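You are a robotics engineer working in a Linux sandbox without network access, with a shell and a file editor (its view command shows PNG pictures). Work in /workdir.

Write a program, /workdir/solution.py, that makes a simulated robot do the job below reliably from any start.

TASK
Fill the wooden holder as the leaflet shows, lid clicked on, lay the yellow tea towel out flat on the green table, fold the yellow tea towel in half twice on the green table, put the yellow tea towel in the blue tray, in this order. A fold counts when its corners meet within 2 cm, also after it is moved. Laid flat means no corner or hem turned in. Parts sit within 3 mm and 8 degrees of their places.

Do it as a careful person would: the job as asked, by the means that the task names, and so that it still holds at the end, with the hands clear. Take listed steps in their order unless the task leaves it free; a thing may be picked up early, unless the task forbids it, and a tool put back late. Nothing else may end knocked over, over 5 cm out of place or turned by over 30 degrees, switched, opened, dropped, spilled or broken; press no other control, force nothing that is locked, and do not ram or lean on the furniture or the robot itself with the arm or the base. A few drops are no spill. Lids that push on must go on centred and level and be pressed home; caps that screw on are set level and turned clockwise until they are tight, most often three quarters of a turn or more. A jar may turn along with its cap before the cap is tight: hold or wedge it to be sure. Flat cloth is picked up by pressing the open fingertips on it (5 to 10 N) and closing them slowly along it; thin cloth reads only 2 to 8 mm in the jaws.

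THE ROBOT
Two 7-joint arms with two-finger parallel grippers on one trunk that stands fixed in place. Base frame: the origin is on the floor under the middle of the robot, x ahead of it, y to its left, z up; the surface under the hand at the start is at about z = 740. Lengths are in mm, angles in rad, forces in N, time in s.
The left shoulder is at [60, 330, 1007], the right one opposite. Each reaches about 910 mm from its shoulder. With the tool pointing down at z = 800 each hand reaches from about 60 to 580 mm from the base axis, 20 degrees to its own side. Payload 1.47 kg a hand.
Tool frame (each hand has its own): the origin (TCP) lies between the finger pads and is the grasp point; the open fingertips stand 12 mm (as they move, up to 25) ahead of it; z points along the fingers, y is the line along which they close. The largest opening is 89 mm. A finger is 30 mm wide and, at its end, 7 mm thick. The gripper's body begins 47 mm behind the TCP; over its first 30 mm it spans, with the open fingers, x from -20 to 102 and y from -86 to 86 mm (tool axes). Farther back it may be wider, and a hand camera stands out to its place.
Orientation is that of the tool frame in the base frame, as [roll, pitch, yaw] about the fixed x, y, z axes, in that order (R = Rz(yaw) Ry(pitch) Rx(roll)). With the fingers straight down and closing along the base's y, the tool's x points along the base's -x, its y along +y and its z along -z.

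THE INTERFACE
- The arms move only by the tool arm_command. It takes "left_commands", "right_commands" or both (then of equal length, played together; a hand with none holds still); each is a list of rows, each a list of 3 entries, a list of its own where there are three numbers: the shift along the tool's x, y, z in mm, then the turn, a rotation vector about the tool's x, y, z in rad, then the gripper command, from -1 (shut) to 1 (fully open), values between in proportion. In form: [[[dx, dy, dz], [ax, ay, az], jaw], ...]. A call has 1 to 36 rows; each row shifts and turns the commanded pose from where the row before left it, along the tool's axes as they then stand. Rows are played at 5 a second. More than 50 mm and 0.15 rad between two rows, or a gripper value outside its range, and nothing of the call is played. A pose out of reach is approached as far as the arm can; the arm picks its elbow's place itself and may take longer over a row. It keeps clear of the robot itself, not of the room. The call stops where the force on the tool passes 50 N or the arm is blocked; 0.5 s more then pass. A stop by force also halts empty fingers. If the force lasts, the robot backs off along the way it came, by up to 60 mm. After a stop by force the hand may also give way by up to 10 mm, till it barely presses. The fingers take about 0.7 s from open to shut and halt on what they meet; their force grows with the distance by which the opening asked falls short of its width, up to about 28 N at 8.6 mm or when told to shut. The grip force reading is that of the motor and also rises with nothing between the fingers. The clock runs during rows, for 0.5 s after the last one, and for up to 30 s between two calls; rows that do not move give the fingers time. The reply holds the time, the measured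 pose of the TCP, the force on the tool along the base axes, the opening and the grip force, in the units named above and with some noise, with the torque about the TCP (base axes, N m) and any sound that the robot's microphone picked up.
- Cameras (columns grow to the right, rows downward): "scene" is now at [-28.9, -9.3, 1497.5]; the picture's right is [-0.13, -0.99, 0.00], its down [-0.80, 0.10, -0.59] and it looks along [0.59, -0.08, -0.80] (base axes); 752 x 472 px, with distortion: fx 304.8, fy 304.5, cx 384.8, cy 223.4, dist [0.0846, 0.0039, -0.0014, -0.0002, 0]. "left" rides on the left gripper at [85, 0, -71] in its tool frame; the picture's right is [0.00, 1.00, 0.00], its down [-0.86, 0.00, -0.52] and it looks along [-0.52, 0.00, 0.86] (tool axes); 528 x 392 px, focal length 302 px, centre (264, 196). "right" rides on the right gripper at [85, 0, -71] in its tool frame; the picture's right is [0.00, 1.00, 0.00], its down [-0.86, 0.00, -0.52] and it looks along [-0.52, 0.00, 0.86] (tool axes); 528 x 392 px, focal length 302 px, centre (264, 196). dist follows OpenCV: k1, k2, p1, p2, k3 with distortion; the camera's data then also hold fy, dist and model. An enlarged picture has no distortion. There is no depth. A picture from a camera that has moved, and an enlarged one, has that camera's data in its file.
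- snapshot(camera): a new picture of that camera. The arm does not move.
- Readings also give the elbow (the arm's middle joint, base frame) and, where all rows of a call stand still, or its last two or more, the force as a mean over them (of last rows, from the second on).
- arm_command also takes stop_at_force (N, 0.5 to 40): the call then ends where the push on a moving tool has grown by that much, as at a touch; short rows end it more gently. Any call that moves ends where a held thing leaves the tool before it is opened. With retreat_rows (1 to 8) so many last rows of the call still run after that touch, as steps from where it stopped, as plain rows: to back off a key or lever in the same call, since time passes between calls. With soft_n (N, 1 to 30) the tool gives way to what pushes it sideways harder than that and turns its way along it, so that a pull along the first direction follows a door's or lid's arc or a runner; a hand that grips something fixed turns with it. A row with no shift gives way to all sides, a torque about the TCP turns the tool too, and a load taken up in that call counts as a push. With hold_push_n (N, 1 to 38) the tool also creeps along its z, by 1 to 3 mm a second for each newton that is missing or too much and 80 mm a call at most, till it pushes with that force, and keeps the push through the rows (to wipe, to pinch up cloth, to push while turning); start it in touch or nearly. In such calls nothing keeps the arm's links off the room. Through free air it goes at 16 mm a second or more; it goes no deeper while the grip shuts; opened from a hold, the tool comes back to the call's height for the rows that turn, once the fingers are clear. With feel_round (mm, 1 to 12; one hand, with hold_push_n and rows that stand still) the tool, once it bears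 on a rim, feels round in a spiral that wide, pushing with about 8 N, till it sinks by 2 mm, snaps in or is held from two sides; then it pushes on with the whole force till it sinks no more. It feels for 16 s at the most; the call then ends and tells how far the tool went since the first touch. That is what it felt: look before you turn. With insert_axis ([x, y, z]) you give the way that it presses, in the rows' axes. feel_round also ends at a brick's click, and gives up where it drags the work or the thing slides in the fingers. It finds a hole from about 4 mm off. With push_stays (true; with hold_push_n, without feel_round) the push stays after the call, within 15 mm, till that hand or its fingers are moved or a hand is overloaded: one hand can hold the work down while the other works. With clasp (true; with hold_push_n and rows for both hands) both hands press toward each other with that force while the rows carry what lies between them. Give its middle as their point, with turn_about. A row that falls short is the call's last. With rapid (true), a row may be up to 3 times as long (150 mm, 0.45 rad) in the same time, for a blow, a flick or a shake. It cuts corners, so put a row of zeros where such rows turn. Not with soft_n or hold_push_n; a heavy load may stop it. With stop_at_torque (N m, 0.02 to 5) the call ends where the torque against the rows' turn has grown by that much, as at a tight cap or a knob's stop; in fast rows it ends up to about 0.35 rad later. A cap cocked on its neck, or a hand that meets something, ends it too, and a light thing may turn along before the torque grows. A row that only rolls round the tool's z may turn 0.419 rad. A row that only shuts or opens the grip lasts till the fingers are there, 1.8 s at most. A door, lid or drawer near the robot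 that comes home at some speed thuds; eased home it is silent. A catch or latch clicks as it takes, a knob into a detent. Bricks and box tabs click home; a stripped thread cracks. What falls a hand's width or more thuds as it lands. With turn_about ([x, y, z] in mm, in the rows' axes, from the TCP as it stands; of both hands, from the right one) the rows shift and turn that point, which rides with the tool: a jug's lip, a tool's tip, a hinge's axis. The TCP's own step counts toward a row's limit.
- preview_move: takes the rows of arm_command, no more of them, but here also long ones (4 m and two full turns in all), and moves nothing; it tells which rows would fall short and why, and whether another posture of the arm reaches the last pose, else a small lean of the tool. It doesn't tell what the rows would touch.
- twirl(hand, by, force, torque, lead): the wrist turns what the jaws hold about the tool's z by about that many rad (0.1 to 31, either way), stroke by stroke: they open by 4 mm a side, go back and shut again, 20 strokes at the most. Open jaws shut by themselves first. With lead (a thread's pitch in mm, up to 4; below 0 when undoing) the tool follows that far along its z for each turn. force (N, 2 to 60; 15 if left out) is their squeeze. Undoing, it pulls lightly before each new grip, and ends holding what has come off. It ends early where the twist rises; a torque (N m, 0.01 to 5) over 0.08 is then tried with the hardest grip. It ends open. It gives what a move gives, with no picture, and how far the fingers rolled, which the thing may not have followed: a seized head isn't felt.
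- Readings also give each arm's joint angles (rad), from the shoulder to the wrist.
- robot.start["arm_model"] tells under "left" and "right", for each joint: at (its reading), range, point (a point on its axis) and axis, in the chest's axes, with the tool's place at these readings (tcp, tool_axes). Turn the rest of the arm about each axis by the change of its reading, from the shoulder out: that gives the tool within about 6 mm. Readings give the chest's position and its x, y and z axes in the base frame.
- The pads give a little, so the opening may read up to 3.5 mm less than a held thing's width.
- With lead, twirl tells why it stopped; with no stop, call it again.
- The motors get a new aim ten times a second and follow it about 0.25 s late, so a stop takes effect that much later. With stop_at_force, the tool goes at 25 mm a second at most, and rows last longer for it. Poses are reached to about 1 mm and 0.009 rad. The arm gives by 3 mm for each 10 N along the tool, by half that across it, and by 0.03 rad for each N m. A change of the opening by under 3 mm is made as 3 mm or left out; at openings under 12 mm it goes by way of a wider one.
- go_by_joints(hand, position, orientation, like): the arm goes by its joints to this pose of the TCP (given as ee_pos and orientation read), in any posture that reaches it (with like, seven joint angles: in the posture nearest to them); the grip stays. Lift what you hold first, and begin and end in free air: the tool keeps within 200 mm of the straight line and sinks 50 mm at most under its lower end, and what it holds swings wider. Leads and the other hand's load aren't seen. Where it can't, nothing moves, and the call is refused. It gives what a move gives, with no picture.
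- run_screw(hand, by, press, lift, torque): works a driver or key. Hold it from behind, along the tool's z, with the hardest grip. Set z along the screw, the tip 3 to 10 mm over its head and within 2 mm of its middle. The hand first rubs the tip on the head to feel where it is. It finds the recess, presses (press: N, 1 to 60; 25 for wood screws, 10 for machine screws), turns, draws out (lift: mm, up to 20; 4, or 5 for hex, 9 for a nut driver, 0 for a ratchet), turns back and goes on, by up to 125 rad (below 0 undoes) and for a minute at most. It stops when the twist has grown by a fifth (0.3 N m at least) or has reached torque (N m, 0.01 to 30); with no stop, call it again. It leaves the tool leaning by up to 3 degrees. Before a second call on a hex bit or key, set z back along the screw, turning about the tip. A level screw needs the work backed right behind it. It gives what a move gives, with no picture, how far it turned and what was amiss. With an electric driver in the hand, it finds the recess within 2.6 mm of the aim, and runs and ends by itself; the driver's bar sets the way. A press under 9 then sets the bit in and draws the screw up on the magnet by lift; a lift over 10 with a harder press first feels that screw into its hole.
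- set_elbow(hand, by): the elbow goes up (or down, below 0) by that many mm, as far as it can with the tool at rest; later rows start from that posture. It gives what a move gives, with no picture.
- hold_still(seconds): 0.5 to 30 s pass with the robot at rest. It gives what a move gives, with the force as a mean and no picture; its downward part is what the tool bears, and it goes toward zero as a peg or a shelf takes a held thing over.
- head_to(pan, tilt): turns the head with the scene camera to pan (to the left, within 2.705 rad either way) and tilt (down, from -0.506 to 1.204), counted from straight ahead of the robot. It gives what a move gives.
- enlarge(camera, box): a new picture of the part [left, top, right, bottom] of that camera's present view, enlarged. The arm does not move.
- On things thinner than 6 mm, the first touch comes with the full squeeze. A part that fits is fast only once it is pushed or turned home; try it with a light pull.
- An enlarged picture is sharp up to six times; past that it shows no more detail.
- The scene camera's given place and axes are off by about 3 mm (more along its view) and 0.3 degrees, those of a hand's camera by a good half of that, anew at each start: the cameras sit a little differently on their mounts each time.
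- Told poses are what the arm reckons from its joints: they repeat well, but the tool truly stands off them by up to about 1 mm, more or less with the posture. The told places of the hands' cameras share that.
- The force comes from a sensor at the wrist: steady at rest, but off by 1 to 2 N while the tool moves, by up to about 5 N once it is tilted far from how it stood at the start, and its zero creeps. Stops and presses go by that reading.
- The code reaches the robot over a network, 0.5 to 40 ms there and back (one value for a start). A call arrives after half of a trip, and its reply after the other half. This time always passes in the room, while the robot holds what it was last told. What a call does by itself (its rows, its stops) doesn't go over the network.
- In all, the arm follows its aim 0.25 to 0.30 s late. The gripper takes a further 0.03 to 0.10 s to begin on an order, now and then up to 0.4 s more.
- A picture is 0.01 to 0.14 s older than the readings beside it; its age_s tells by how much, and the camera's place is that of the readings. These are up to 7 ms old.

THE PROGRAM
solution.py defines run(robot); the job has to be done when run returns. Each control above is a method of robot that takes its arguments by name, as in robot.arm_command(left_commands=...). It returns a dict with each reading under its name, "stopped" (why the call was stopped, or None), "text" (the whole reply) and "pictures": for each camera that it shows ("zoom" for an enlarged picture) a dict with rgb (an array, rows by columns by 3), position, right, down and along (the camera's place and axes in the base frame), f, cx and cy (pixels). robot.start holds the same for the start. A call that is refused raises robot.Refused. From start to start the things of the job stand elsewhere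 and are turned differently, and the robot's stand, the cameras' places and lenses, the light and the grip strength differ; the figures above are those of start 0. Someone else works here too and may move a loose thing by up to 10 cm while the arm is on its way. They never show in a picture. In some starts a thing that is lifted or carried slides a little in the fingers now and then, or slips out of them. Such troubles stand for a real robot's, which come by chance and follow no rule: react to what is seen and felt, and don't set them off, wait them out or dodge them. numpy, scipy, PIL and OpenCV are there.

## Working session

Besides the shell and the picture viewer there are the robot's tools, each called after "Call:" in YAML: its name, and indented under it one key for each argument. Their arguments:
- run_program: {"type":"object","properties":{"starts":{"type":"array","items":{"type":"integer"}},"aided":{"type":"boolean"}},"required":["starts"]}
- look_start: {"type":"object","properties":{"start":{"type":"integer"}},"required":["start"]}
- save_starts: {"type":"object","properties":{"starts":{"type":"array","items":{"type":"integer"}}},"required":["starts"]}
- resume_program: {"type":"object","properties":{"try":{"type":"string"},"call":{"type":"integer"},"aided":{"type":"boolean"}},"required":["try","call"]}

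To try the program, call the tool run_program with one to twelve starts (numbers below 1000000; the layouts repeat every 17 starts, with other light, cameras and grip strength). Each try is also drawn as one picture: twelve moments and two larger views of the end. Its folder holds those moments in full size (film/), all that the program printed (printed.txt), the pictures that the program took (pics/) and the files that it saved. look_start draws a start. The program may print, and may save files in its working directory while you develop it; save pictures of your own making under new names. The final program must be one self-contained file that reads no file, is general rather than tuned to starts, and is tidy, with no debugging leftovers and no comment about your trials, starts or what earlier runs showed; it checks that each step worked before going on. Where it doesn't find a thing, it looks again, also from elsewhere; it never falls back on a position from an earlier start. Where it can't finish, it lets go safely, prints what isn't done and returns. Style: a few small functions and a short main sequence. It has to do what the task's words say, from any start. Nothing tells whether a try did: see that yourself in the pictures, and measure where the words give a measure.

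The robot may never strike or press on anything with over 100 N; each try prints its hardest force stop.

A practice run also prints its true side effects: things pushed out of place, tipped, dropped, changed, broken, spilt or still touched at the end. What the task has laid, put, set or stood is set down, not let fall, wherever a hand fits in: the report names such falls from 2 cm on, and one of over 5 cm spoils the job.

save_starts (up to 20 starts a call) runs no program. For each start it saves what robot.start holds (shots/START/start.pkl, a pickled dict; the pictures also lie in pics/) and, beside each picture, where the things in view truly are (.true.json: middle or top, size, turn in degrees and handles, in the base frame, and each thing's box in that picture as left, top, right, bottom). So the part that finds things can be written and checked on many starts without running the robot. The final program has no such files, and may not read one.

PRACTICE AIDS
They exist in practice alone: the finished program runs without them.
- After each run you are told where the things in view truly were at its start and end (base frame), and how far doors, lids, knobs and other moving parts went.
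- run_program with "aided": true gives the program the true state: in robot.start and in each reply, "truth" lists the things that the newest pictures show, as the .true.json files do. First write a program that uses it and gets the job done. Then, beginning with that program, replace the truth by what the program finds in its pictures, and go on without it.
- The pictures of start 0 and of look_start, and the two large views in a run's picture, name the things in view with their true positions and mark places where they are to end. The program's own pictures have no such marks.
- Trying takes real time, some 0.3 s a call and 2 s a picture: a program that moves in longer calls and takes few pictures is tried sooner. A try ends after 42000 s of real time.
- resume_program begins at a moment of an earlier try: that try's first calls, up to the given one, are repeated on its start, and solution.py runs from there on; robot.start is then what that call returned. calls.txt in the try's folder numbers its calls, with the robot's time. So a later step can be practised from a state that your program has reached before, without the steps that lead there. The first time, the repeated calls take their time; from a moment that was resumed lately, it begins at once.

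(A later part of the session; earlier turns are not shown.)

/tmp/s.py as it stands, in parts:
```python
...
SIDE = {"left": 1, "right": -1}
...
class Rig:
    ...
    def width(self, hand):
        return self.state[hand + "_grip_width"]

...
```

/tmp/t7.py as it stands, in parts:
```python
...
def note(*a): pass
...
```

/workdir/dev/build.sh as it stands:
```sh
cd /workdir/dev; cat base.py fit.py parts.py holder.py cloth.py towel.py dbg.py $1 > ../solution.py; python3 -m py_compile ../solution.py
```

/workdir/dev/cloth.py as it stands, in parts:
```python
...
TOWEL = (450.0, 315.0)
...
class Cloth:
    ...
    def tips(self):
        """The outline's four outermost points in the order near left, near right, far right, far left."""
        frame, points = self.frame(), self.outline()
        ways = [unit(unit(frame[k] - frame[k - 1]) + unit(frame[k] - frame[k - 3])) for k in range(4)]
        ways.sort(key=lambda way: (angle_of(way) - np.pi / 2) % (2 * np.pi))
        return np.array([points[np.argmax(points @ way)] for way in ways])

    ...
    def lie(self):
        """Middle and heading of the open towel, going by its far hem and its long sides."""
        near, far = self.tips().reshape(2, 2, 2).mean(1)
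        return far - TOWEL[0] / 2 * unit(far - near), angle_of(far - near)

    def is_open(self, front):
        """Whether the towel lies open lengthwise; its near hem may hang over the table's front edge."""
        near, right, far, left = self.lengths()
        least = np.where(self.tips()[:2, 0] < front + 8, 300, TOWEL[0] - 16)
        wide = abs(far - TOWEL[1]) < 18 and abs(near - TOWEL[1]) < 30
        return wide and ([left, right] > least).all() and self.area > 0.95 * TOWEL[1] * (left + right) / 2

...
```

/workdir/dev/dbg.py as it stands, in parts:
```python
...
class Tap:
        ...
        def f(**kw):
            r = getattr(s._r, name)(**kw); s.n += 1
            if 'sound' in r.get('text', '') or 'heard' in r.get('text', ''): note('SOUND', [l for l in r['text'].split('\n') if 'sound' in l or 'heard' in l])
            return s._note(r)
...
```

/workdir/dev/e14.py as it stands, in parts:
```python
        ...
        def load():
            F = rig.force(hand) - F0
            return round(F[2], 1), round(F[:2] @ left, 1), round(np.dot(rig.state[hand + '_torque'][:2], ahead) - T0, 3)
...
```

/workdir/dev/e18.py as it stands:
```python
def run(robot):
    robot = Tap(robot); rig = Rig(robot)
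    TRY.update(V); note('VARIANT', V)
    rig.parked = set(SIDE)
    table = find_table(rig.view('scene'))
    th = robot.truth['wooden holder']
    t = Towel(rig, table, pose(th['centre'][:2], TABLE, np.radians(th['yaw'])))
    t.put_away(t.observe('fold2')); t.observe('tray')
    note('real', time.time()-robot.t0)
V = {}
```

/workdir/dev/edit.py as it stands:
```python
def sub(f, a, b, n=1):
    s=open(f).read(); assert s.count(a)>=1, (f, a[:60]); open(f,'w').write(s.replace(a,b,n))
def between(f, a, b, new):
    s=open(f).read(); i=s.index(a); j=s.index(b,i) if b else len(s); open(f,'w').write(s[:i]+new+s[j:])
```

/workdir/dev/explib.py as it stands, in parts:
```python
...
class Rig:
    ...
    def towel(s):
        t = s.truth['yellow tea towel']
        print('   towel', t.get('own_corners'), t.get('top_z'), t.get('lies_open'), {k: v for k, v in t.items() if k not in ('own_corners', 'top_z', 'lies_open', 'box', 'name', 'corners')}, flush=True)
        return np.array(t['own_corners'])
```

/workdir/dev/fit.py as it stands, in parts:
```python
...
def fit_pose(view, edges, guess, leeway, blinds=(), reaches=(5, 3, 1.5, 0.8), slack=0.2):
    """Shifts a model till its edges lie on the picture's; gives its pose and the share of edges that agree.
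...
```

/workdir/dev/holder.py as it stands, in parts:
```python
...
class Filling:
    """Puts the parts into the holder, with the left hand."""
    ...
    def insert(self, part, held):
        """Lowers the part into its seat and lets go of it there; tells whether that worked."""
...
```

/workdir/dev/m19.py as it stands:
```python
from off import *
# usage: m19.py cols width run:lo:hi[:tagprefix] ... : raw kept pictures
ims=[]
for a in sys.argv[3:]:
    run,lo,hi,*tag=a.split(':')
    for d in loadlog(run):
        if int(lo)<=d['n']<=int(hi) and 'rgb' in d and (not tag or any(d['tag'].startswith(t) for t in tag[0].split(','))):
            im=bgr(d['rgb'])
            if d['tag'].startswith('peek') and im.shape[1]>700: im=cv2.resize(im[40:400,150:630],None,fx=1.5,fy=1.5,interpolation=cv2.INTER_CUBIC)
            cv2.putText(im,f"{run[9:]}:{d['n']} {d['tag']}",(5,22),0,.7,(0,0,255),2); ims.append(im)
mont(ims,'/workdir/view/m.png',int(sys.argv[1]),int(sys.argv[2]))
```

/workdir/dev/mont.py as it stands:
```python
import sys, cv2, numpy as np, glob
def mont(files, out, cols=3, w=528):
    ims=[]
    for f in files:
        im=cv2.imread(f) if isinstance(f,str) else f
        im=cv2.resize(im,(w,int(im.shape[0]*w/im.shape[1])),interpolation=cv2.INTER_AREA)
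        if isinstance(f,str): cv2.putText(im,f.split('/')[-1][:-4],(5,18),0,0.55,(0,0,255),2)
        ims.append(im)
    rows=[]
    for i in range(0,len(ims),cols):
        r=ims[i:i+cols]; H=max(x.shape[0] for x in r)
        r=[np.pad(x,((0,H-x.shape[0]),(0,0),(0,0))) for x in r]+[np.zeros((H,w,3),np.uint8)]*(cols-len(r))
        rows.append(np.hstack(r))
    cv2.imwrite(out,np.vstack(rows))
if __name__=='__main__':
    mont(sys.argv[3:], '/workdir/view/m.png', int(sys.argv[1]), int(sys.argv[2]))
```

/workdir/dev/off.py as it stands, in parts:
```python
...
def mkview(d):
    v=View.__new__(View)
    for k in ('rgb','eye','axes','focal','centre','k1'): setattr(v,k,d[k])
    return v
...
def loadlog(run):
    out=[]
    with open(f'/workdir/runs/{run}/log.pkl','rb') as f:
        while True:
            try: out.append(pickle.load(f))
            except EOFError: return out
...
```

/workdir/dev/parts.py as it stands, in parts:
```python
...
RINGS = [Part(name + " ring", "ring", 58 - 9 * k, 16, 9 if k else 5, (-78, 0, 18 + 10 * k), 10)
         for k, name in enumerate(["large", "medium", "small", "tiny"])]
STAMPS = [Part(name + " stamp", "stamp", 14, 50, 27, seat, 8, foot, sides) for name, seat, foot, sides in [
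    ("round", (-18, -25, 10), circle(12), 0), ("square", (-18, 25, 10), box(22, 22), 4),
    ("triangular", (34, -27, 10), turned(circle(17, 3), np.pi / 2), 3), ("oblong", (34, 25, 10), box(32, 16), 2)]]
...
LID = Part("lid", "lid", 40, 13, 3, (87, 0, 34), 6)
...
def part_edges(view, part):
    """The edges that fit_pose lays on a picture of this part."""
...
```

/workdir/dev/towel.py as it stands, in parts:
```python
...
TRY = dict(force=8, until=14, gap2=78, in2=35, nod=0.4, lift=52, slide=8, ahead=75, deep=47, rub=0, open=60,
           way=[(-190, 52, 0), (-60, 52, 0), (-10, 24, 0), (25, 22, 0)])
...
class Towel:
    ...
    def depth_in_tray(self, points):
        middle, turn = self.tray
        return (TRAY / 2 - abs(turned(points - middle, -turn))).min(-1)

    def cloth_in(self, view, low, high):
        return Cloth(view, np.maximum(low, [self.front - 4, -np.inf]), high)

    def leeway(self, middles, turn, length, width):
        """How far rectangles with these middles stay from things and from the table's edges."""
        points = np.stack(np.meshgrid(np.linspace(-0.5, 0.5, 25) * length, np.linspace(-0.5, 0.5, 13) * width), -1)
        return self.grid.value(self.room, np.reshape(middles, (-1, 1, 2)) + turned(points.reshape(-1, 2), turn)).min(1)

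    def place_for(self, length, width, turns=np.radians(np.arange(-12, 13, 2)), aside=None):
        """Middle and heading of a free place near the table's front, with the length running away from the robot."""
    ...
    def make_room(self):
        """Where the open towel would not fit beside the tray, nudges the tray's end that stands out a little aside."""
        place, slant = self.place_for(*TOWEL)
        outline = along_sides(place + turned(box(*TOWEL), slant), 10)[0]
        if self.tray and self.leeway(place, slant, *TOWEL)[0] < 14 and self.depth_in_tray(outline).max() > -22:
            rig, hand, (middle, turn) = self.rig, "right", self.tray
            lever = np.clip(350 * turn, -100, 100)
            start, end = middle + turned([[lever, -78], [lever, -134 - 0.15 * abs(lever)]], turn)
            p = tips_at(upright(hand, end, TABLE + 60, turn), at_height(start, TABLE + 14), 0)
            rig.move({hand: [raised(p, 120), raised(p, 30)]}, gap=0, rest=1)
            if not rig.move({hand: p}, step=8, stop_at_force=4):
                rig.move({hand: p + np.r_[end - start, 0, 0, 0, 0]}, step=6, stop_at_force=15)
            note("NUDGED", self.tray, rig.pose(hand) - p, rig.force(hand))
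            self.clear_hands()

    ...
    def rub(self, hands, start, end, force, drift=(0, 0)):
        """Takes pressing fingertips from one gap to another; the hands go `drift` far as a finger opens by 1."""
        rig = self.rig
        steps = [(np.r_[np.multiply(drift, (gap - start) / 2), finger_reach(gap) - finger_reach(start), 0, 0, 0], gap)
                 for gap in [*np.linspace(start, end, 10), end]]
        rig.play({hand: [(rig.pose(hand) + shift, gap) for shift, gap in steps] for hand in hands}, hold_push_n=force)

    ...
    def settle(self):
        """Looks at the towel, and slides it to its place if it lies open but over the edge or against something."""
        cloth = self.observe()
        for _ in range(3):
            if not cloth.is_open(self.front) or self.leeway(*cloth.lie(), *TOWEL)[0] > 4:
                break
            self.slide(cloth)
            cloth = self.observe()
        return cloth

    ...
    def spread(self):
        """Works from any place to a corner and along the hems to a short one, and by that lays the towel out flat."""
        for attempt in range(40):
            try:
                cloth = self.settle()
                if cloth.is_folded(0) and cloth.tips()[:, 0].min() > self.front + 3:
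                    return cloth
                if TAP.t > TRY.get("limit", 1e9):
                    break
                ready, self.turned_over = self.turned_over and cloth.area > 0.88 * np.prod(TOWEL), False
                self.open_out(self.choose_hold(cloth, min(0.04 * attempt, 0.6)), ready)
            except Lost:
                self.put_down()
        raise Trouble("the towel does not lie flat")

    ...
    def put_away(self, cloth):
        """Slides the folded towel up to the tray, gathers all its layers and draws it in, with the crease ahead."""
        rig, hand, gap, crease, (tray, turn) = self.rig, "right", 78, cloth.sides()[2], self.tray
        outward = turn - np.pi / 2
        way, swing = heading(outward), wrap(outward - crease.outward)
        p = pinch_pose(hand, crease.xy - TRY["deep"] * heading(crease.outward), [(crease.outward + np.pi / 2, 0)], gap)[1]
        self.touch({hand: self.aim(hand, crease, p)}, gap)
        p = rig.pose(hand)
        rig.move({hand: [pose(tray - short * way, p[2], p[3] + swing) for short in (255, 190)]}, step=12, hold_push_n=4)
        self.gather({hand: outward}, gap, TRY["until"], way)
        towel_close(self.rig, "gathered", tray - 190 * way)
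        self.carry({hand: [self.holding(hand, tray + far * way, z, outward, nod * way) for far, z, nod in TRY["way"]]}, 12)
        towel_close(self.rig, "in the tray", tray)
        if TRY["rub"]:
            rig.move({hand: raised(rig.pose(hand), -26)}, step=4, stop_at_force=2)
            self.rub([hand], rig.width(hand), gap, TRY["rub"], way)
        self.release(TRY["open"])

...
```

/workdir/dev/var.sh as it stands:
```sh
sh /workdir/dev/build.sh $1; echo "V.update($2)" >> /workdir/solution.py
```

View /workdir/view/m.png

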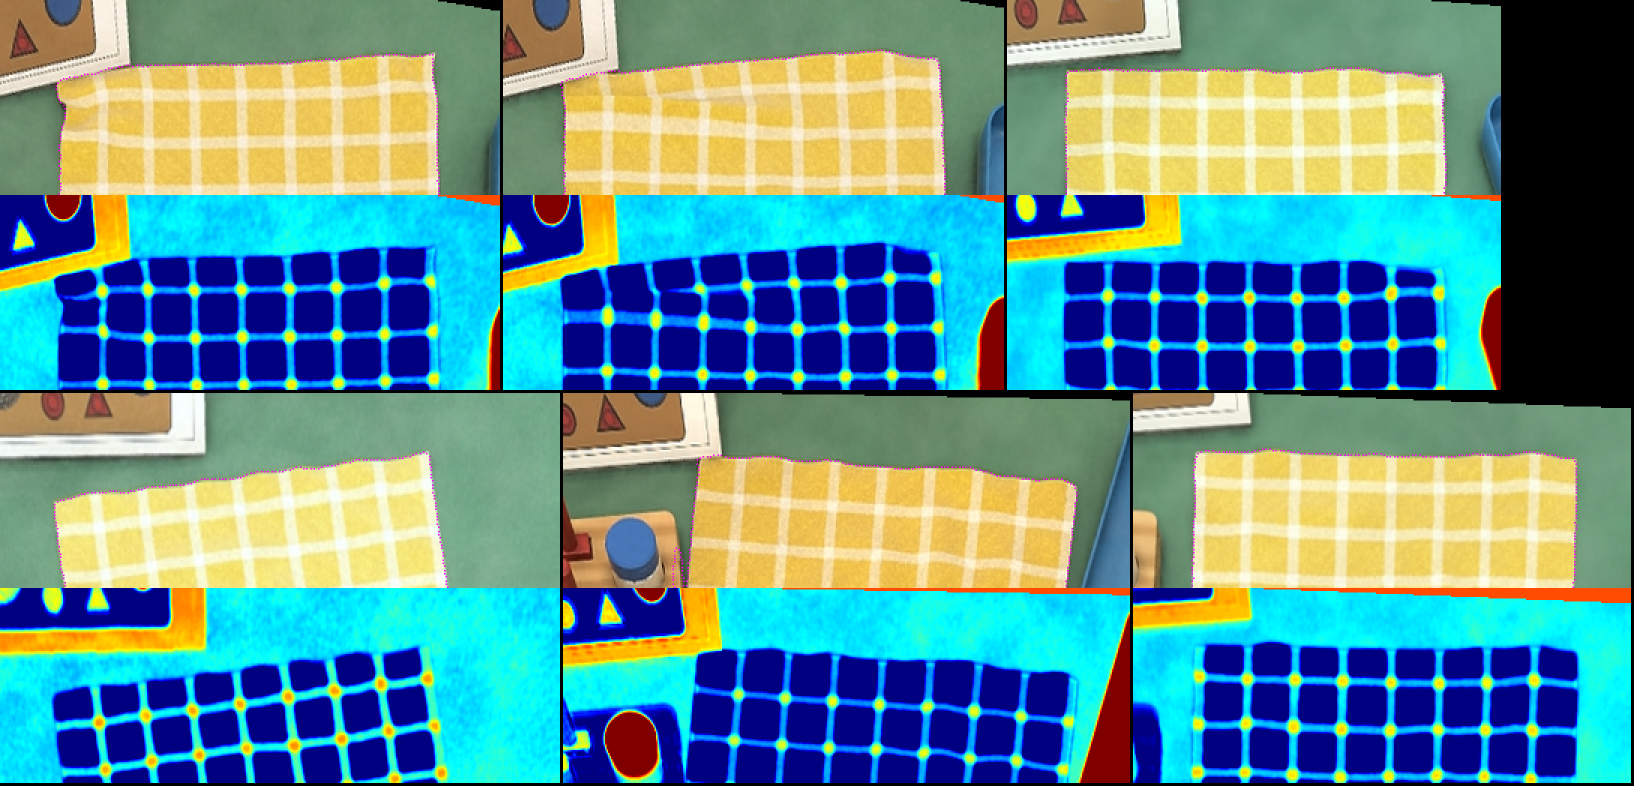

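```bash
cd /workdir; python3 - <<'E'
import sys; sys.path.insert(0,'dev')
from edit import *
T='dev/towel.py'; C='dev/cloth.py'
sub(T,'if self.tray and self.leeway(place, slant, *TOWEL)[0] < 14 and self.depth_in_tray(outline).max() > -22:','if self.tray and self.depth_in_tray(outline).max() > -20:')
sub(T,'[self.front - 4, -np.inf]','[self.front - 10, -np.inf]')
sub(C,'self.tips()[:2, 0] < front + 8','self.tips()[:2, 0] < front')
sub(T,'''            if not cloth.is_open(self.front) or self.leeway(*cloth.lie(), *TOWEL)[0] > 4:
                break
''','''            if not cloth.is_open(self.front):
                break
            now, best = (self.leeway(*place, *TOWEL)[0] for place in (cloth.lie(), self.place_for(*TOWEL)))
            note("leeway", now, best)
            if now > min(4, best - 5):
                break
''')
sub(T,'cloth.tips()[:, 0].min() > self.front + 3','cloth.tips()[:, 0].min() > self.front - 6')
sub('dev/e18.py','    rig.parked = set(SIDE)\n','    rig.parked = set(SIDE); rig.scene_error = np.array(V.get("err", [8.35, 2.24, 1.8]))\n')
E
sh dev/build.sh e18.py
```

```text
(no output)
```

Call:
resume_program:
  try: "039_start92"
  call: 375
  aided: true

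```text
start 92: the program ran to its end; ended at 685 s after 23 calls; force stops 0; side effects: none; picture: runs/040_start92/film.png
truly, at the start (base frame, mm): wooden holder middle [655.0, 288.0, 769.0], turned -87.0 degrees; large pastry ring middle [518.0, 339.0, 748.0], turned -12.0 degrees; medium pastry ring middle [620.0, 485.0, 748.0], turned -125.0 degrees; small pastry ring middle [537.0, 260.0, 748.0], turned 1.0 degrees; tiny pastry ring middle [466.0, 83.0, 748.0], turned -48.0 degrees; round cake stamp middle [461.0, 535.0, 765.0], turned 40.0 degrees; square cake stamp middle [398.0, 301.0, 765.0], turned 178.0 degrees; triangular cake stamp middle [429.0, 451.0, 765.0], turned 13.0 degrees; oblong cake stamp middle [399.0, 366.0, 765.0], turned 42.0 degrees; dye pot middle [366.0, 153.0, 755.0], turned 34.0 degrees; dye pot lid middle [506.0, 171.0, 746.0], turned -120.0 degrees; yellow tea towel middle [587.0, -55.0, 759.0], its own corners [[486.0, -65.0, 741.0], [556.0, -154.0, 770.0], [728.0, -47.0, 741.0], [652.0, 78.0, 741.0]], 26% lying open; green table top [665.0, 0.0, 740.0], turned -90.0 degrees; tray top [534.0, -361.0, 744.0], turned -99.0 degrees
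truly, at the end (base frame, mm): wooden holder middle [655.0, 288.0, 769.0], turned -87.0 degrees; large pastry ring middle [651.0, 366.0, 766.0], turned -10.0 degrees; medium pastry ring middle [652.0, 367.0, 776.0], turned -137.0 degrees; small pastry ring middle [651.0, 367.0, 786.0], turned 13.0 degrees; tiny pastry ring middle [651.0, 367.0, 796.0], turned -12.0 degrees; round cake stamp middle [629.0, 305.0, 775.0], turned 17.0 degrees; square cake stamp middle [679.0, 307.0, 775.0], turned -177.0 degrees; triangular cake stamp middle [628.0, 256.0, 775.0], turned 34.0 degrees; oblong cake stamp middle [682.0, 256.0, 775.0], turned 93.0 degrees; dye pot middle [660.0, 201.0, 765.0], turned 67.0 degrees; dye pot lid middle [660.0, 201.0, 781.0], turned -98.0 degrees; yellow tea towel middle [541.0, -373.0, 756.0], its own corners [[444.0, -309.0, 745.0], [439.0, -281.0, 745.0], [450.0, -280.0, 746.0], [438.0, -342.0, 745.0]], 22% lying open; green table top [665.0, 0.0, 740.0], turned -90.0 degrees; tray top [534.0, -361.0, 744.0], turned -99.0 degrees; blue tray middle [534.0, -361.0, 752.0], turned -99.0 degrees
```

```bash
cd /workdir; cat runs/040_start92/notes.txt | cut -c1-240; cd dev; python3 m19.py 4 400 "040_start92:0:100:fold2,close,tray"
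```

```text
[0 655s] VARIANT {}
[3 655s] FOLD2 area 42 [222. 173. 203. 176.] [0.39, 0.17, 0.16, 0.05, 0.05] [[385, -175, 741], [362, -181, 741], [346, -163, 741], [427, -181, 741]] open 0.28 top 772.0 sides [24. 24. 83. 42.] diag [41. 65.]
[5 660s]    band 209.26 -6.14
[5 660s] side right [533.77 -62.09] [-6.74 -6.43] 0.04 [[385, -175, 741], [362, -181, 741], [346, -163, 741], [427, -181, 741]] open 0.28 top 772.0 sides [24. 24. 83. 42.] diag [41. 65.]
[12 675s] PINCHED right 78 14 8 ok [7.5] [7.1] [-0.15  0.01  0.  ]
[13 675s]   gathered [[476, -68, 741], [472, -45, 741], [491, -33, 741], [468, -113, 741]] open 0.2 top 803.0 sides [23. 22. 83. 46.] diag [38. 68.]
[16 680s]   in the tray [[444, -310, 745], [439, -282, 745], [450, -281, 746], [438, -342, 745]] open 0.19 top 806.0 sides [28. 11. 62. 33.] diag [30. 60.]
[17 680s]    release at [array([ 527.88, -387.01,   22.8 ])]
[23 685s] TRAY area 34 [145. 202. 166. 211.] [0.46, 0.37, 0.11, 0.05, 0.02] [[444, -309, 745], [439, -281, 745], [450, -280, 746], [438, -342, 745]] open 0.22 top 792.0 sides [28. 11. 63. 34.] diag [30. 61.]
[23 685s] real 161.48
```

View /workdir/view/m.png

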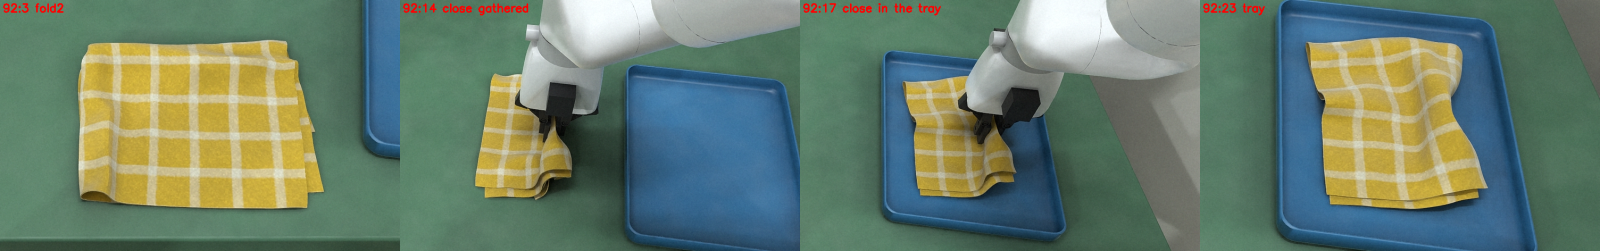

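```bash
cd /workdir; python3 - <<'E'
import sys; sys.path.insert(0,'dev')
from edit import *
T='dev/towel.py'
sub(T,'self.rub([hand], rig.width(hand), gap, TRY["rub"], way)','self.rub([hand], rig.width(hand), gap, TRY["rub"], -way)')
E
sh dev/var.sh e18.py 'dict(deep=47, rub=4, open=78, way=[(-190, 52, 0), (-60, 52, 0), (-10, 24, 0), (50, 20, 0)])'
```

```text
(no output)
```

Call:
resume_program:
  try: "039_start92"
  call: 375
  aided: true

```text
start 92: the program ran to its end; ended at 690 s after 25 calls; force stops 0; side effects: none; picture: runs/041_start92/film.png
truly, at the start (base frame, mm): wooden holder middle [655.0, 288.0, 769.0], turned -87.0 degrees; large pastry ring middle [518.0, 339.0, 748.0], turned -12.0 degrees; medium pastry ring middle [620.0, 485.0, 748.0], turned -125.0 degrees; small pastry ring middle [537.0, 260.0, 748.0], turned 1.0 degrees; tiny pastry ring middle [466.0, 83.0, 748.0], turned -48.0 degrees; round cake stamp middle [461.0, 535.0, 765.0], turned 40.0 degrees; square cake stamp middle [398.0, 301.0, 765.0], turned 178.0 degrees; triangular cake stamp middle [429.0, 451.0, 765.0], turned 13.0 degrees; oblong cake stamp middle [399.0, 366.0, 765.0], turned 42.0 degrees; dye pot middle [366.0, 153.0, 755.0], turned 34.0 degrees; dye pot lid middle [506.0, 171.0, 746.0], turned -120.0 degrees; yellow tea towel middle [587.0, -55.0, 759.0], its own corners [[486.0, -65.0, 741.0], [556.0, -154.0, 770.0], [728.0, -47.0, 741.0], [652.0, 78.0, 741.0]], 26% lying open; green table top [665.0, 0.0, 740.0], turned -90.0 degrees; tray top [534.0, -361.0, 744.0], turned -99.0 degrees
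truly, at the end (base frame, mm): wooden holder middle [655.0, 288.0, 769.0], turned -87.0 degrees; large pastry ring middle [651.0, 366.0, 766.0], turned -10.0 degrees; medium pastry ring middle [652.0, 367.0, 776.0], turned -137.0 degrees; small pastry ring middle [651.0, 367.0, 786.0], turned 13.0 degrees; tiny pastry ring middle [651.0, 367.0, 796.0], turned -12.0 degrees; round cake stamp middle [629.0, 305.0, 775.0], turned 17.0 degrees; square cake stamp middle [679.0, 307.0, 775.0], turned -177.0 degrees; triangular cake stamp middle [628.0, 256.0, 775.0], turned 34.0 degrees; oblong cake stamp middle [682.0, 256.0, 775.0], turned 93.0 degrees; dye pot middle [660.0, 201.0, 765.0], turned 67.0 degrees; dye pot lid middle [660.0, 201.0, 781.0], turned -98.0 degrees; yellow tea towel middle [538.0, -367.0, 755.0], its own corners [[449.0, -292.0, 745.0], [437.0, -278.0, 745.0], [449.0, -273.0, 745.0], [443.0, -329.0, 745.0]], 24% lying open; green table top [665.0, 0.0, 740.0], turned -90.0 degrees; tray top [534.0, -361.0, 744.0], turned -99.0 degrees; blue tray middle [534.0, -361.0, 752.0], turned -99.0 degrees
```

```bash
cd /workdir; cat runs/041_start92/notes.txt | grep -v "band\|side r" | cut -c1-240; cd dev; python3 m19.py 4 400 "041_start92:0:100:fold2,close,tray"
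```

```text
[0 655s] VARIANT {'deep': 47, 'rub': 4, 'open': 78, 'way': [(-190, 52, 0), (-60, 52, 0), (-10, 24, 0), (50, 20, 0)]}
[3 655s] FOLD2 area 42 [222. 173. 203. 176.] [0.39, 0.17, 0.16, 0.05, 0.05] [[385, -175, 741], [362, -181, 741], [346, -163, 741], [427, -181, 741]] open 0.28 top 772.0 sides [24. 24. 83. 42.] diag [41. 65.]
[12 675s] PINCHED right 78 14 8 ok [12.9] [11.9] [-0.16 -0.   -0.  ]
[13 675s]   gathered [[474, -58, 741], [473, -35, 741], [493, -28, 741], [461, -106, 741]] open 0.22 top 800.0 sides [23. 21. 84. 50.] diag [36. 72.]
[16 681s]   in the tray [[461, -296, 745], [453, -290, 745], [467, -291, 748], [443, -329, 745]] open 0.19 top 800.0 sides [10. 14. 45. 38.] diag [ 8. 40.]
[19 685s]    release at [array([ 529.21, -376.71,   -2.3 ])]
[25 690s] TRAY area 38 [171. 206. 140. 221.] [0.27, 0.22, 0.15, 0.12] [[449, -292, 745], [437, -278, 745], [449, -273, 745], [443, -329, 745]] open 0.24 top 783.0 sides [18. 13. 56. 37.] diag [19. 51.]
[25 690s] real 210.04
```

View /workdir/view/m.png

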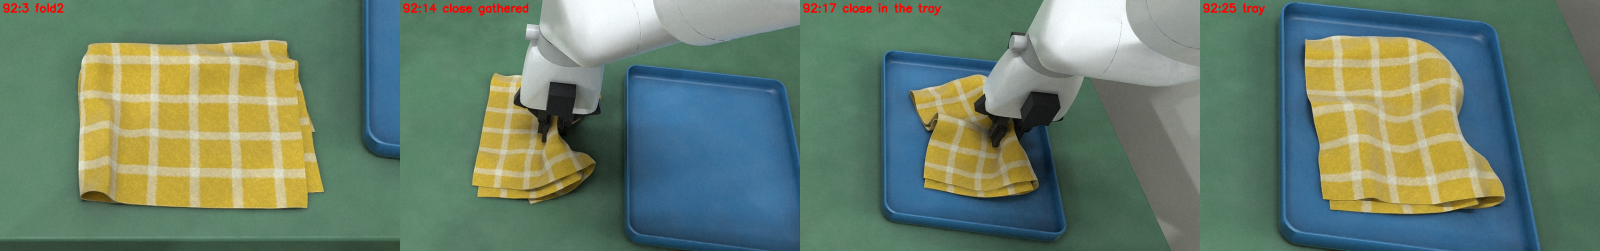

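```bash
cd /workdir; ls -la --time-style=full-iso runs/041_start92/notes.txt; grep -n "TRY = " -A2 dev/towel.py
```

```text
-rw-r--r-- 1 agent agent 1202 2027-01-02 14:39:50.680970425 +0000 runs/041_start92/notes.txt
6:TRY = dict(force=8, until=14, gap2=78, in2=35, nod=0.4, lift=52, slide=8, ahead=75, deep=47, rub=0, open=60,
7-           way=[(-190, 52, 0), (-60, 52, 0), (-10, 24, 0), (25, 22, 0)])
8-TRAY = np.array([299.0, 229.0])
```

```bash
cd /workdir; grep -h "seated?" runs/039*/notes.txt runs/034*/notes.txt | python3 -c "
import sys,re,numpy as np,collections
D=collections.defaultdict(list)
for l in sys.stdin:
    m=re.search(r'seated\? (.*?) \[(.*?)\] (\S+)',l); v=np.array(m[2].split(),float)
    D[m[1]].append((round(float(m[3]),2),round(float(np.linalg.norm(v[:3])),1),round(float(np.linalg.norm(v[3:])),2)))
for k,v in D.items():
    a=np.array(v); print(k,len(v),'share',np.sort(a[:,0])[:5],'dist',np.sort(a[:,1])[-5:],'ang',np.sort(a[:,2])[-5:])
"; python3 -c "
import pickle; d=pickle.load(open('/workdir/shots/0/start.pkl','rb')); print([k for k in d])"
```

```text
round stamp 21 share [0.6  0.61 0.62 0.64 0.65] dist [3.5 4.2 4.6 6.2 7. ] ang [0.04 0.04 0.04 0.05 0.05]
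square stamp 21 share [0.55 0.68 0.7  0.72 0.72] dist [14.6 16.5 17.7 19.  19.1] ang [0.06 0.07 0.09 0.09 0.09]
triangular stamp 21 share [0.74 0.8  0.8  0.8  0.8 ] dist [ 3.4  5.7  7.9  8.9 12.6] ang [0.04 0.04 0.04 0.04 0.06]
oblong stamp 21 share [0.64 0.69 0.72 0.73 0.77] dist [10.2 10.6 10.9 14.7 15. ] ang [0.05 0.05 0.05 0.05 0.08]
tiny ring 21 share [0.71 0.72 0.72 0.76 0.78] dist [0.9 0.9 1.  1.  1.7] ang [0.01 0.01 0.01 0.01 0.02]
lid 21 share [0.58 0.61 0.62 0.62 0.63] dist [ 9.8 10.4 10.5 10.8 12. ] ang [0.26 0.26 0.26 0.26 0.27]
medium ring 1 share [0.4] dist [16.] ang [0.15]
['stopped', 'text', 'time', 'left_ee_pos', 'left_orientation', 'left_contact_force', 'left_torque', 'left_grip_width', 'left_grip_force', 'left_joint angles', 'left_elbow', 'right_ee_pos', 'right_orientation', 'right_contact_force', 'right_torque', 'right_grip_width', 'right_grip_force', 'right_joint angles', 'right_elbow', 'chest position', 'chest axes', 'head pan, tilt', 'pictures', 'arm_model']
```

```bash
cd /workdir; cat > /tmp/t9.py <<'E'
import sys; sys.path.insert(0,'/workdir/dev')
from off import *
import collections
D=collections.defaultdict(list); N=collections.defaultdict(list)
for run in sorted(glob.glob('/workdir/runs/039*'))+sorted(glob.glob('/workdir/runs/034*')):
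    for d in loadlog(os.path.basename(run)):
        if d['tag']=='filled':
            v=mkview(d); f=Filling(None,None); f.holder=d['holder']
            for part in STAMPS+[RINGS[-1],LID]:
                for out,seat in ((D,f.seat(part)),(N,f.seat(part)+[0,26,0,0,0,0])):
                    p,s=fit_pose(v,part_edges(v,part),seat,[3,3,0,0.1*bool(part.sides),0,0],slack=0.4)
                    out[part.name].append((s,np.linalg.norm((p-seat)[:2]),abs((p-seat)[3])))
for k,v in D.items():
    a=np.array(v); n=np.array(N[k]); print(k,len(v),'share',np.sort(a[:,0])[:4],'dist',np.sort(a[:,1])[-4:],'ang',np.sort(a[:,2])[-3:],'false ok',((n[:,0]>0.45)&(n[:,1]<3.5)).sum())
E
python3 /tmp/t9.py
```

```text
round stamp 21 share [0.57 0.57 0.59 0.59] dist [1.01 1.02 1.02 1.14] ang [0. 0. 0.] false ok 0
square stamp 21 share [0.61 0.65 0.67 0.68] dist [1.15 1.15 1.16 1.22] ang [0.09 0.09 0.11] false ok 0
triangular stamp 21 share [0.65 0.65 0.67 0.68] dist [0.88 1.01 1.06 1.2 ] ang [0.08 0.08 0.11] false ok 0
oblong stamp 21 share [0.62 0.62 0.63 0.64] dist [1.11 1.17 1.19 1.51] ang [0.02 0.03 0.16] false ok 0
tiny ring 21 share [0.57 0.6  0.6  0.6 ] dist [0.75 0.76 0.8  0.9 ] ang [0. 0. 0.] false ok 0
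lid 21 share [0.75 0.76 0.8  0.8 ] dist [1.39 1.4  1.55 1.8 ] ang [0. 0. 0.] false ok 0
```

```bash
cd /workdir; ls; ls dev; wc -l dev/*.py; cat dev/build.sh; cat dev/e5.py
```

```text
__pycache__
dev
pics
runs
shots
solution.py
start0
view
base.py
build.sh
cloth.py
cloth0.py
cloth4.py
dbg.py
e1.py
e10.py
e11.py
e12.py
e13.py
e14.py
e15.py
e16.py
e17.py
e18.py
e2.py
e3.py
e4.py
e5.py
e6.py
e7.py
e8.py
e9.py
edit.py
explib.py
fit.py
holder.py
holder0.py
kin.py
m1.py
m10.py
m11.py
m12.py
m13.py
m14.py
m15.py
m16.py
m17.py
m18.py
m19.py
m2.py
m20.py
m21.py
m22.py
m23.py
m24.py
m25.py
m26.py
m27.py
m28.py
m29.py
m3.py
m30.py
m31.py
m32.py
m33.py
m4.py
m5.py
m6.py
m7.py
m8.py
m9.py
mock.py
mont.py
off.py
parts.py
towel.py
towel0.py
towel1.py
towel2.py
towel3.py
towel4.py
towel5.py
towel6.py
var.sh
   246 dev/base.py
   170 dev/cloth.py
   140 dev/cloth0.py
   142 dev/cloth4.py
    60 dev/dbg.py
    26 dev/e1.py
    32 dev/e10.py
    32 dev/e11.py
    40 dev/e12.py
    17 dev/e13.py
    42 dev/e14.py
    32 dev/e15.py
    60 dev/e16.py
    10 dev/e17.py
    10 dev/e18.py
    34 dev/e2.py
    10 dev/e3.py
    14 dev/e4.py
    19 dev/e5.py
    15 dev/e6.py
    22 dev/e7.py
    40 dev/e8.py
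    47 dev/e9.py
     4 dev/edit.py
    74 dev/explib.py
   103 dev/fit.py
   403 dev/holder.py
   347 dev/holder0.py
    34 dev/kin.py
    29 dev/m1.py
    43 dev/m10.py
     9 dev/m11.py
    23 dev/m12.py
    31 dev/m13.py
     8 dev/m14.py
    10 dev/m15.py
    17 dev/m16.py
    19 dev/m17.py
    17 dev/m18.py
    11 dev/m19.py
    51 dev/m2.py
    19 dev/m20.py
    19 dev/m21.py
     6 dev/m22.py
    22 dev/m23.py
    14 dev/m24.py
    17 dev/m25.py
    29 dev/m26.py
    23 dev/m27.py
    20 dev/m28.py
    18 dev/m29.py
    20 dev/m3.py
    15 dev/m30.py
    20 dev/m31.py
    18 dev/m32.py
    18 dev/m33.py
    36 dev/m4.py
    10 dev/m5.py
     9 dev/m6.py
     5 dev/m7.py
    15 dev/m8.py
    28 dev/m9.py
    38 dev/mock.py
    16 dev/mont.py
    36 dev/off.py
   260 dev/parts.py
   573 dev/towel.py
   324 dev/towel0.py
   369 dev/towel1.py
   382 dev/towel2.py
   450 dev/towel3.py
   515 dev/towel4.py
   511 dev/towel5.py
   525 dev/towel6.py
  6873 total
cd /workdir/dev; cat base.py fit.py parts.py holder.py cloth.py towel.py dbg.py $1 > ../solution.py; python3 -m py_compile ../solution.py
def run(robot):
    robot = Tap(robot); rig = Rig(robot)
    rig.park('right'); rig.park('left')
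    table = find_table(rig.view('scene'))
    f = Filling(rig, table)
    try:
        f.fill()
    except Trouble as e:
        note('TROUBLE', e); print(e); return
    note('PART1 DONE real', time.time()-robot.t0, 'scene error', rig.scene_error, 'holder', f.holder)
    rig.park('left')
    table = find_table(rig.view('scene'))
    t = Towel(rig, table, f.holder)
    TRY['limit'] = robot.t + 900
    try:
        t.tidy()
    except Trouble as e:
        note('TROUBLE', e); print(e)
    note('real', time.time()-robot.t0)
```

```bash
cd /workdir; cat dev/base.py
```

```text
from dataclasses import dataclass
from itertools import permutations, product

import cv2
import numpy as np
from scipy import ndimage
from scipy.optimize import least_squares
from scipy.spatial.transform import Rotation

TABLE = 740.0
SHOULDER = {"left": np.array([60.0, 330.0]), "right": np.array([60.0, -330.0])}
SIDE = {"left": 1, "right": -1}
OTHER = {"left": "right", "right": "left"}
FULL_GAP = 89.0


def finger_reach(gap):
    """How far the fingertips stand ahead of the TCP at this opening."""
    return np.interp(gap, [0, 15, 30, 50, 70, 89], [24.5, 25.2, 24.8, 22.9, 18.6, 12.3])


class Trouble(Exception):
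    """A step cannot be finished."""


# ---------------------------------------------------------------- geometry

def unit(v):
    return np.asarray(v, float) / (np.linalg.norm(v) + 1e-9)


def heading(angle):
    return np.array([np.cos(angle), np.sin(angle)])


def angle_of(v):
    return np.arctan2(v[1], v[0])


def wrap(angle, period=2 * np.pi):
    return (angle + period / 2) % period - period / 2


def turned(points, angle):
    c, s = np.cos(angle), np.sin(angle)
    return np.asarray(points, float) @ np.array([[c, s], [-s, c]])


def at_height(points, z):
    points = np.asarray(points, float)
    return np.concatenate([points, np.broadcast_to(z, points.shape[:-1])[..., None]], -1)


def pose(xy, z, turn, lean=(0, 0)):
    """A hand pose: place, heading of the camera's side, and the fingers' lean from straight down."""
    return np.array([xy[0], xy[1], z, turn, lean[0], lean[1]], float)


def frame(p):
    return (Rotation.from_rotvec([p[5], -p[4], 0]) * Rotation.from_euler("z", p[3])).as_matrix()


def pose_of(place, axes, near_turn):
    lean = -unit(axes[:2, 2]) * np.arccos(np.clip(axes[2, 2], -1, 1))
    turn = angle_of(Rotation.from_rotvec([-lean[1], lean[0], 0]).apply(axes[:, 0]))
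    return pose(place, place[2], near_turn + wrap(turn - near_turn), lean)


def tool_axes(p):
    return frame(p) * [1, -1, -1]


def placed(p, points):
    return p[:3] + np.asarray(points, float) @ frame(p).T


def carried(p, old, new):
    """Where pose p comes to be when something fixed to it goes from pose old to pose new."""
    change = frame(new) @ frame(old).T
    return pose_of(new[:3] + change @ (p - old)[:3], change @ frame(p), p[3] + new[3] - old[3])


def raised(p, by):
    return p + [0, 0, by, 0, 0, 0]


def bearing(hand, xy):
    """The heading at which the wrist is in the middle of its range."""
    return angle_of(np.asarray(xy[:2]) - SHOULDER[hand])


def in_reach(hand, p, spare=15):
    """Whether the wrist is near enough to the shoulder at this pose."""
    fingers = tool_axes(p)[:, 2]
    flange = p[:3] - 247 * fingers - at_height(SHOULDER[hand], 1007)
    along = flange @ fingers
    return np.hypot(along, np.linalg.norm(flange - along * fingers) - 76) < 645 - spare


def upright(hand, xy, z, turn=None, lean=(0, 0)):
    """A pose in reach, with the fingers as near to upright, or to the given lean, as may be."""
    outward = bearing(hand, xy)
    turn = outward if turn is None else outward + wrap(turn - outward)
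    for stoop in np.arange(0, 1.0, 0.025):
        p = pose(xy, z, turn, lean + stoop * heading(outward))
        if in_reach(hand, p):
            break
    return p


def tips_at(p, place, gap):
    """The pose p shifted so that the fingertips are at the place."""
    return p + np.r_[place - placed(p, [0, 0, -finger_reach(gap)]), 0, 0, 0]


# ---------------------------------------------------------------- cameras

class View:
    """A picture with its camera."""

    def __init__(self, picture):
        self.rgb = picture["rgb"]
        self.eye = np.array(picture["position"], float)
        axes = np.array([picture["right"], picture["down"], picture["along"]], float)
        self.axes = Rotation.from_matrix(axes).as_matrix()
        self.focal = np.array([picture["f"], picture.get("fy", picture["f"])])
        self.centre = np.array([picture["cx"], picture["cy"]]) - 0.5
        self.k1 = picture["dist"][0] if "dist" in picture else 0.0

    def pixels(self, points):
        local = (np.asarray(points, float) - self.eye) @ self.axes.T
        flat = local[..., :2] / np.maximum(local[..., 2:], 1.0)
        return self.centre + self.focal * flat * (1 + self.k1 * (flat ** 2).sum(-1, keepdims=True))

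    def on_plane(self, pixels, z):
        flat = (np.asarray(pixels, float) - self.centre) / self.focal
        flat = flat / (1 + self.k1 * (flat ** 2).sum(-1, keepdims=True))
        rays = at_height(flat, 1.0) @ self.axes
        return self.eye[:2] + rays[..., :2] * (z - self.eye[2]) / rays[..., 2:]


# ---------------------------------------------------------------- the robot

class Rig:
    """The robot, moved by absolute poses and finger gaps."""

    def __init__(self, robot):
        self.robot = robot
        self.state = robot.start
        self.gap = {hand: FULL_GAP if self.width(hand) > 80 else 0.0 for hand in SIDE}
        self.sounds, self.parked = [], set()
        self.scene_error = np.zeros(3)

    def width(self, hand):
        return self.state[hand + "_grip_width"]

    def force(self, hand):
        return np.array(self.state[hand + "_contact_force"])

    def pose(self, hand):
        place = self.state[hand + "_ee_pos"]
        axes = Rotation.from_euler("xyz", self.state[hand + "_orientation"]).as_matrix()
        wrist = bearing(hand, place) + SIDE[hand] * self.state[hand + "_joint angles"][6]
        return pose_of(place, axes * [1, -1, -1], wrist)

    def play(self, paths, **options):
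        """Plays lists of (pose, gap), one entry a row; tells whether the robot stopped early."""
        rows = {}
        for hand, path in paths.items():
            last, rows[hand] = self.pose(hand), []
            for p, gap in path:
                axes = tool_axes(last)
                turn = Rotation.from_matrix(axes.T @ tool_axes(p)).as_rotvec()
                jaw = float(np.clip(2 * gap / FULL_GAP - 1, -1, 1))
                rows[hand].append([((p - last)[:3] @ axes).round(4).tolist(), turn.round(6).tolist(), jaw])
                last = p
        for first in range(0, len(path), 36):
            commands = {hand + "_commands": rows[hand][first:first + 36] for hand in rows}
            self.state = self.robot.arm_command(**commands, **options)
            self.parked -= set(paths)
            self.sounds += [line for line in self.state["text"].splitlines() if line.startswith("heard")]
            self.gap.update({hand: paths[hand][first:first + 36][-1][1] for hand in paths})
            astray = max(np.linalg.norm((self.pose(hand) - paths[hand][first:first + 36][-1][0])[:3]) for hand in paths)
            if astray > 20 and not self.state["stopped"] and "hold_push_n" not in options:
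                note("ASTRAY", astray, {h: self.pose(h) - paths[h][first:first + 36][-1][0] for h in paths}, self.state["text"].splitlines()[-1][:200])
            if self.state["stopped"] or astray > 25:
                return True
        return False

    def move(self, goals, gap=None, step=45.0, rest=0, **options):
        """Takes each hand in goals through its pose or list of poses, all hands in step."""
        legs = {hand: np.vstack([self.pose(hand), goal]) for hand, goal in goals.items()}
        paths = {hand: [] for hand in goals}
        for spans in zip(*(np.diff(leg, axis=0) for leg in legs.values())):
            count = max(max(np.linalg.norm(s[:3]) / step, (abs(s[3]) + np.linalg.norm(s[4:])) / 0.14) for s in spans)
            count = max(1, int(np.ceil(count)))
            for (hand, path), span in zip(paths.items(), spans):
                start = path[-1] if path else legs[hand][0]
                path += [start + span * k / count for k in range(1, count + 1)]
        return self.play({hand: [(p, self.gap[hand] if gap is None else gap) for p in path + path[-1:] * rest]
                          for hand, path in paths.items()}, **options)

    def rise(self, hand, z=TABLE + 130):
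        now = self.pose(hand)
        if now[2] < z - 5:
            self.move({hand: upright(hand, now, z, now[3])})

    def look(self, hand, xy, height):
        """The hand camera's view from above a place, with the fingers open."""
        self.rise(hand)
        self.move({hand: upright(hand, xy, TABLE + height)}, gap=FULL_GAP, rest=1)
        return self.view(hand)

    def park(self, hand):
        """Takes an empty hand out of the head's view of the table."""
        if hand in self.parked:
            return
        self.rise(hand)
        goal = pose((270, 540 * SIDE[hand]), 1020, 0.8 * SIDE[hand])
        for _ in range(2):
            try:
                self.state = self.robot.go_by_joints(
                    hand=hand, position=goal[:3].tolist(), like=[-0.8, -0.6, 0, 2.5, 0, 1.25, 0],
                    orientation=Rotation.from_matrix(tool_axes(goal)).as_euler("xyz").tolist())
                break
            except self.robot.Refused:
                note("PARK refused")
                self.move({hand: [upright(hand, (400, 330 * SIDE[hand]), 1000), goal]})
        self.parked.add(hand)

    def corrected(self, camera, picture):
        view = View(picture)
        view.eye -= self.scene_error * (camera == "scene")
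        return view

    def view(self, camera):
        return self.corrected(camera, self.robot.snapshot(camera=camera)["pictures"][camera])

    def close_view(self, camera, whole, points):
        """An enlarged picture that just holds the points; whole is a present view of that camera."""
        pixels = whole.pixels(points).reshape(-1, 2)
        size = np.array(whole.rgb.shape[1::-1])
        half = size / 2 * np.clip((np.ptp(pixels, axis=0) / size).max(), 1 / 6, 1)
        middle = np.clip((pixels.min(0) + pixels.max(0)) / 2, half, size - half)
        box = [int(round(v)) for v in (*(middle - half), *(middle + half))]
        return self.corrected(camera, self.robot.enlarge(camera=camera, box=box)["pictures"]["zoom"])
```

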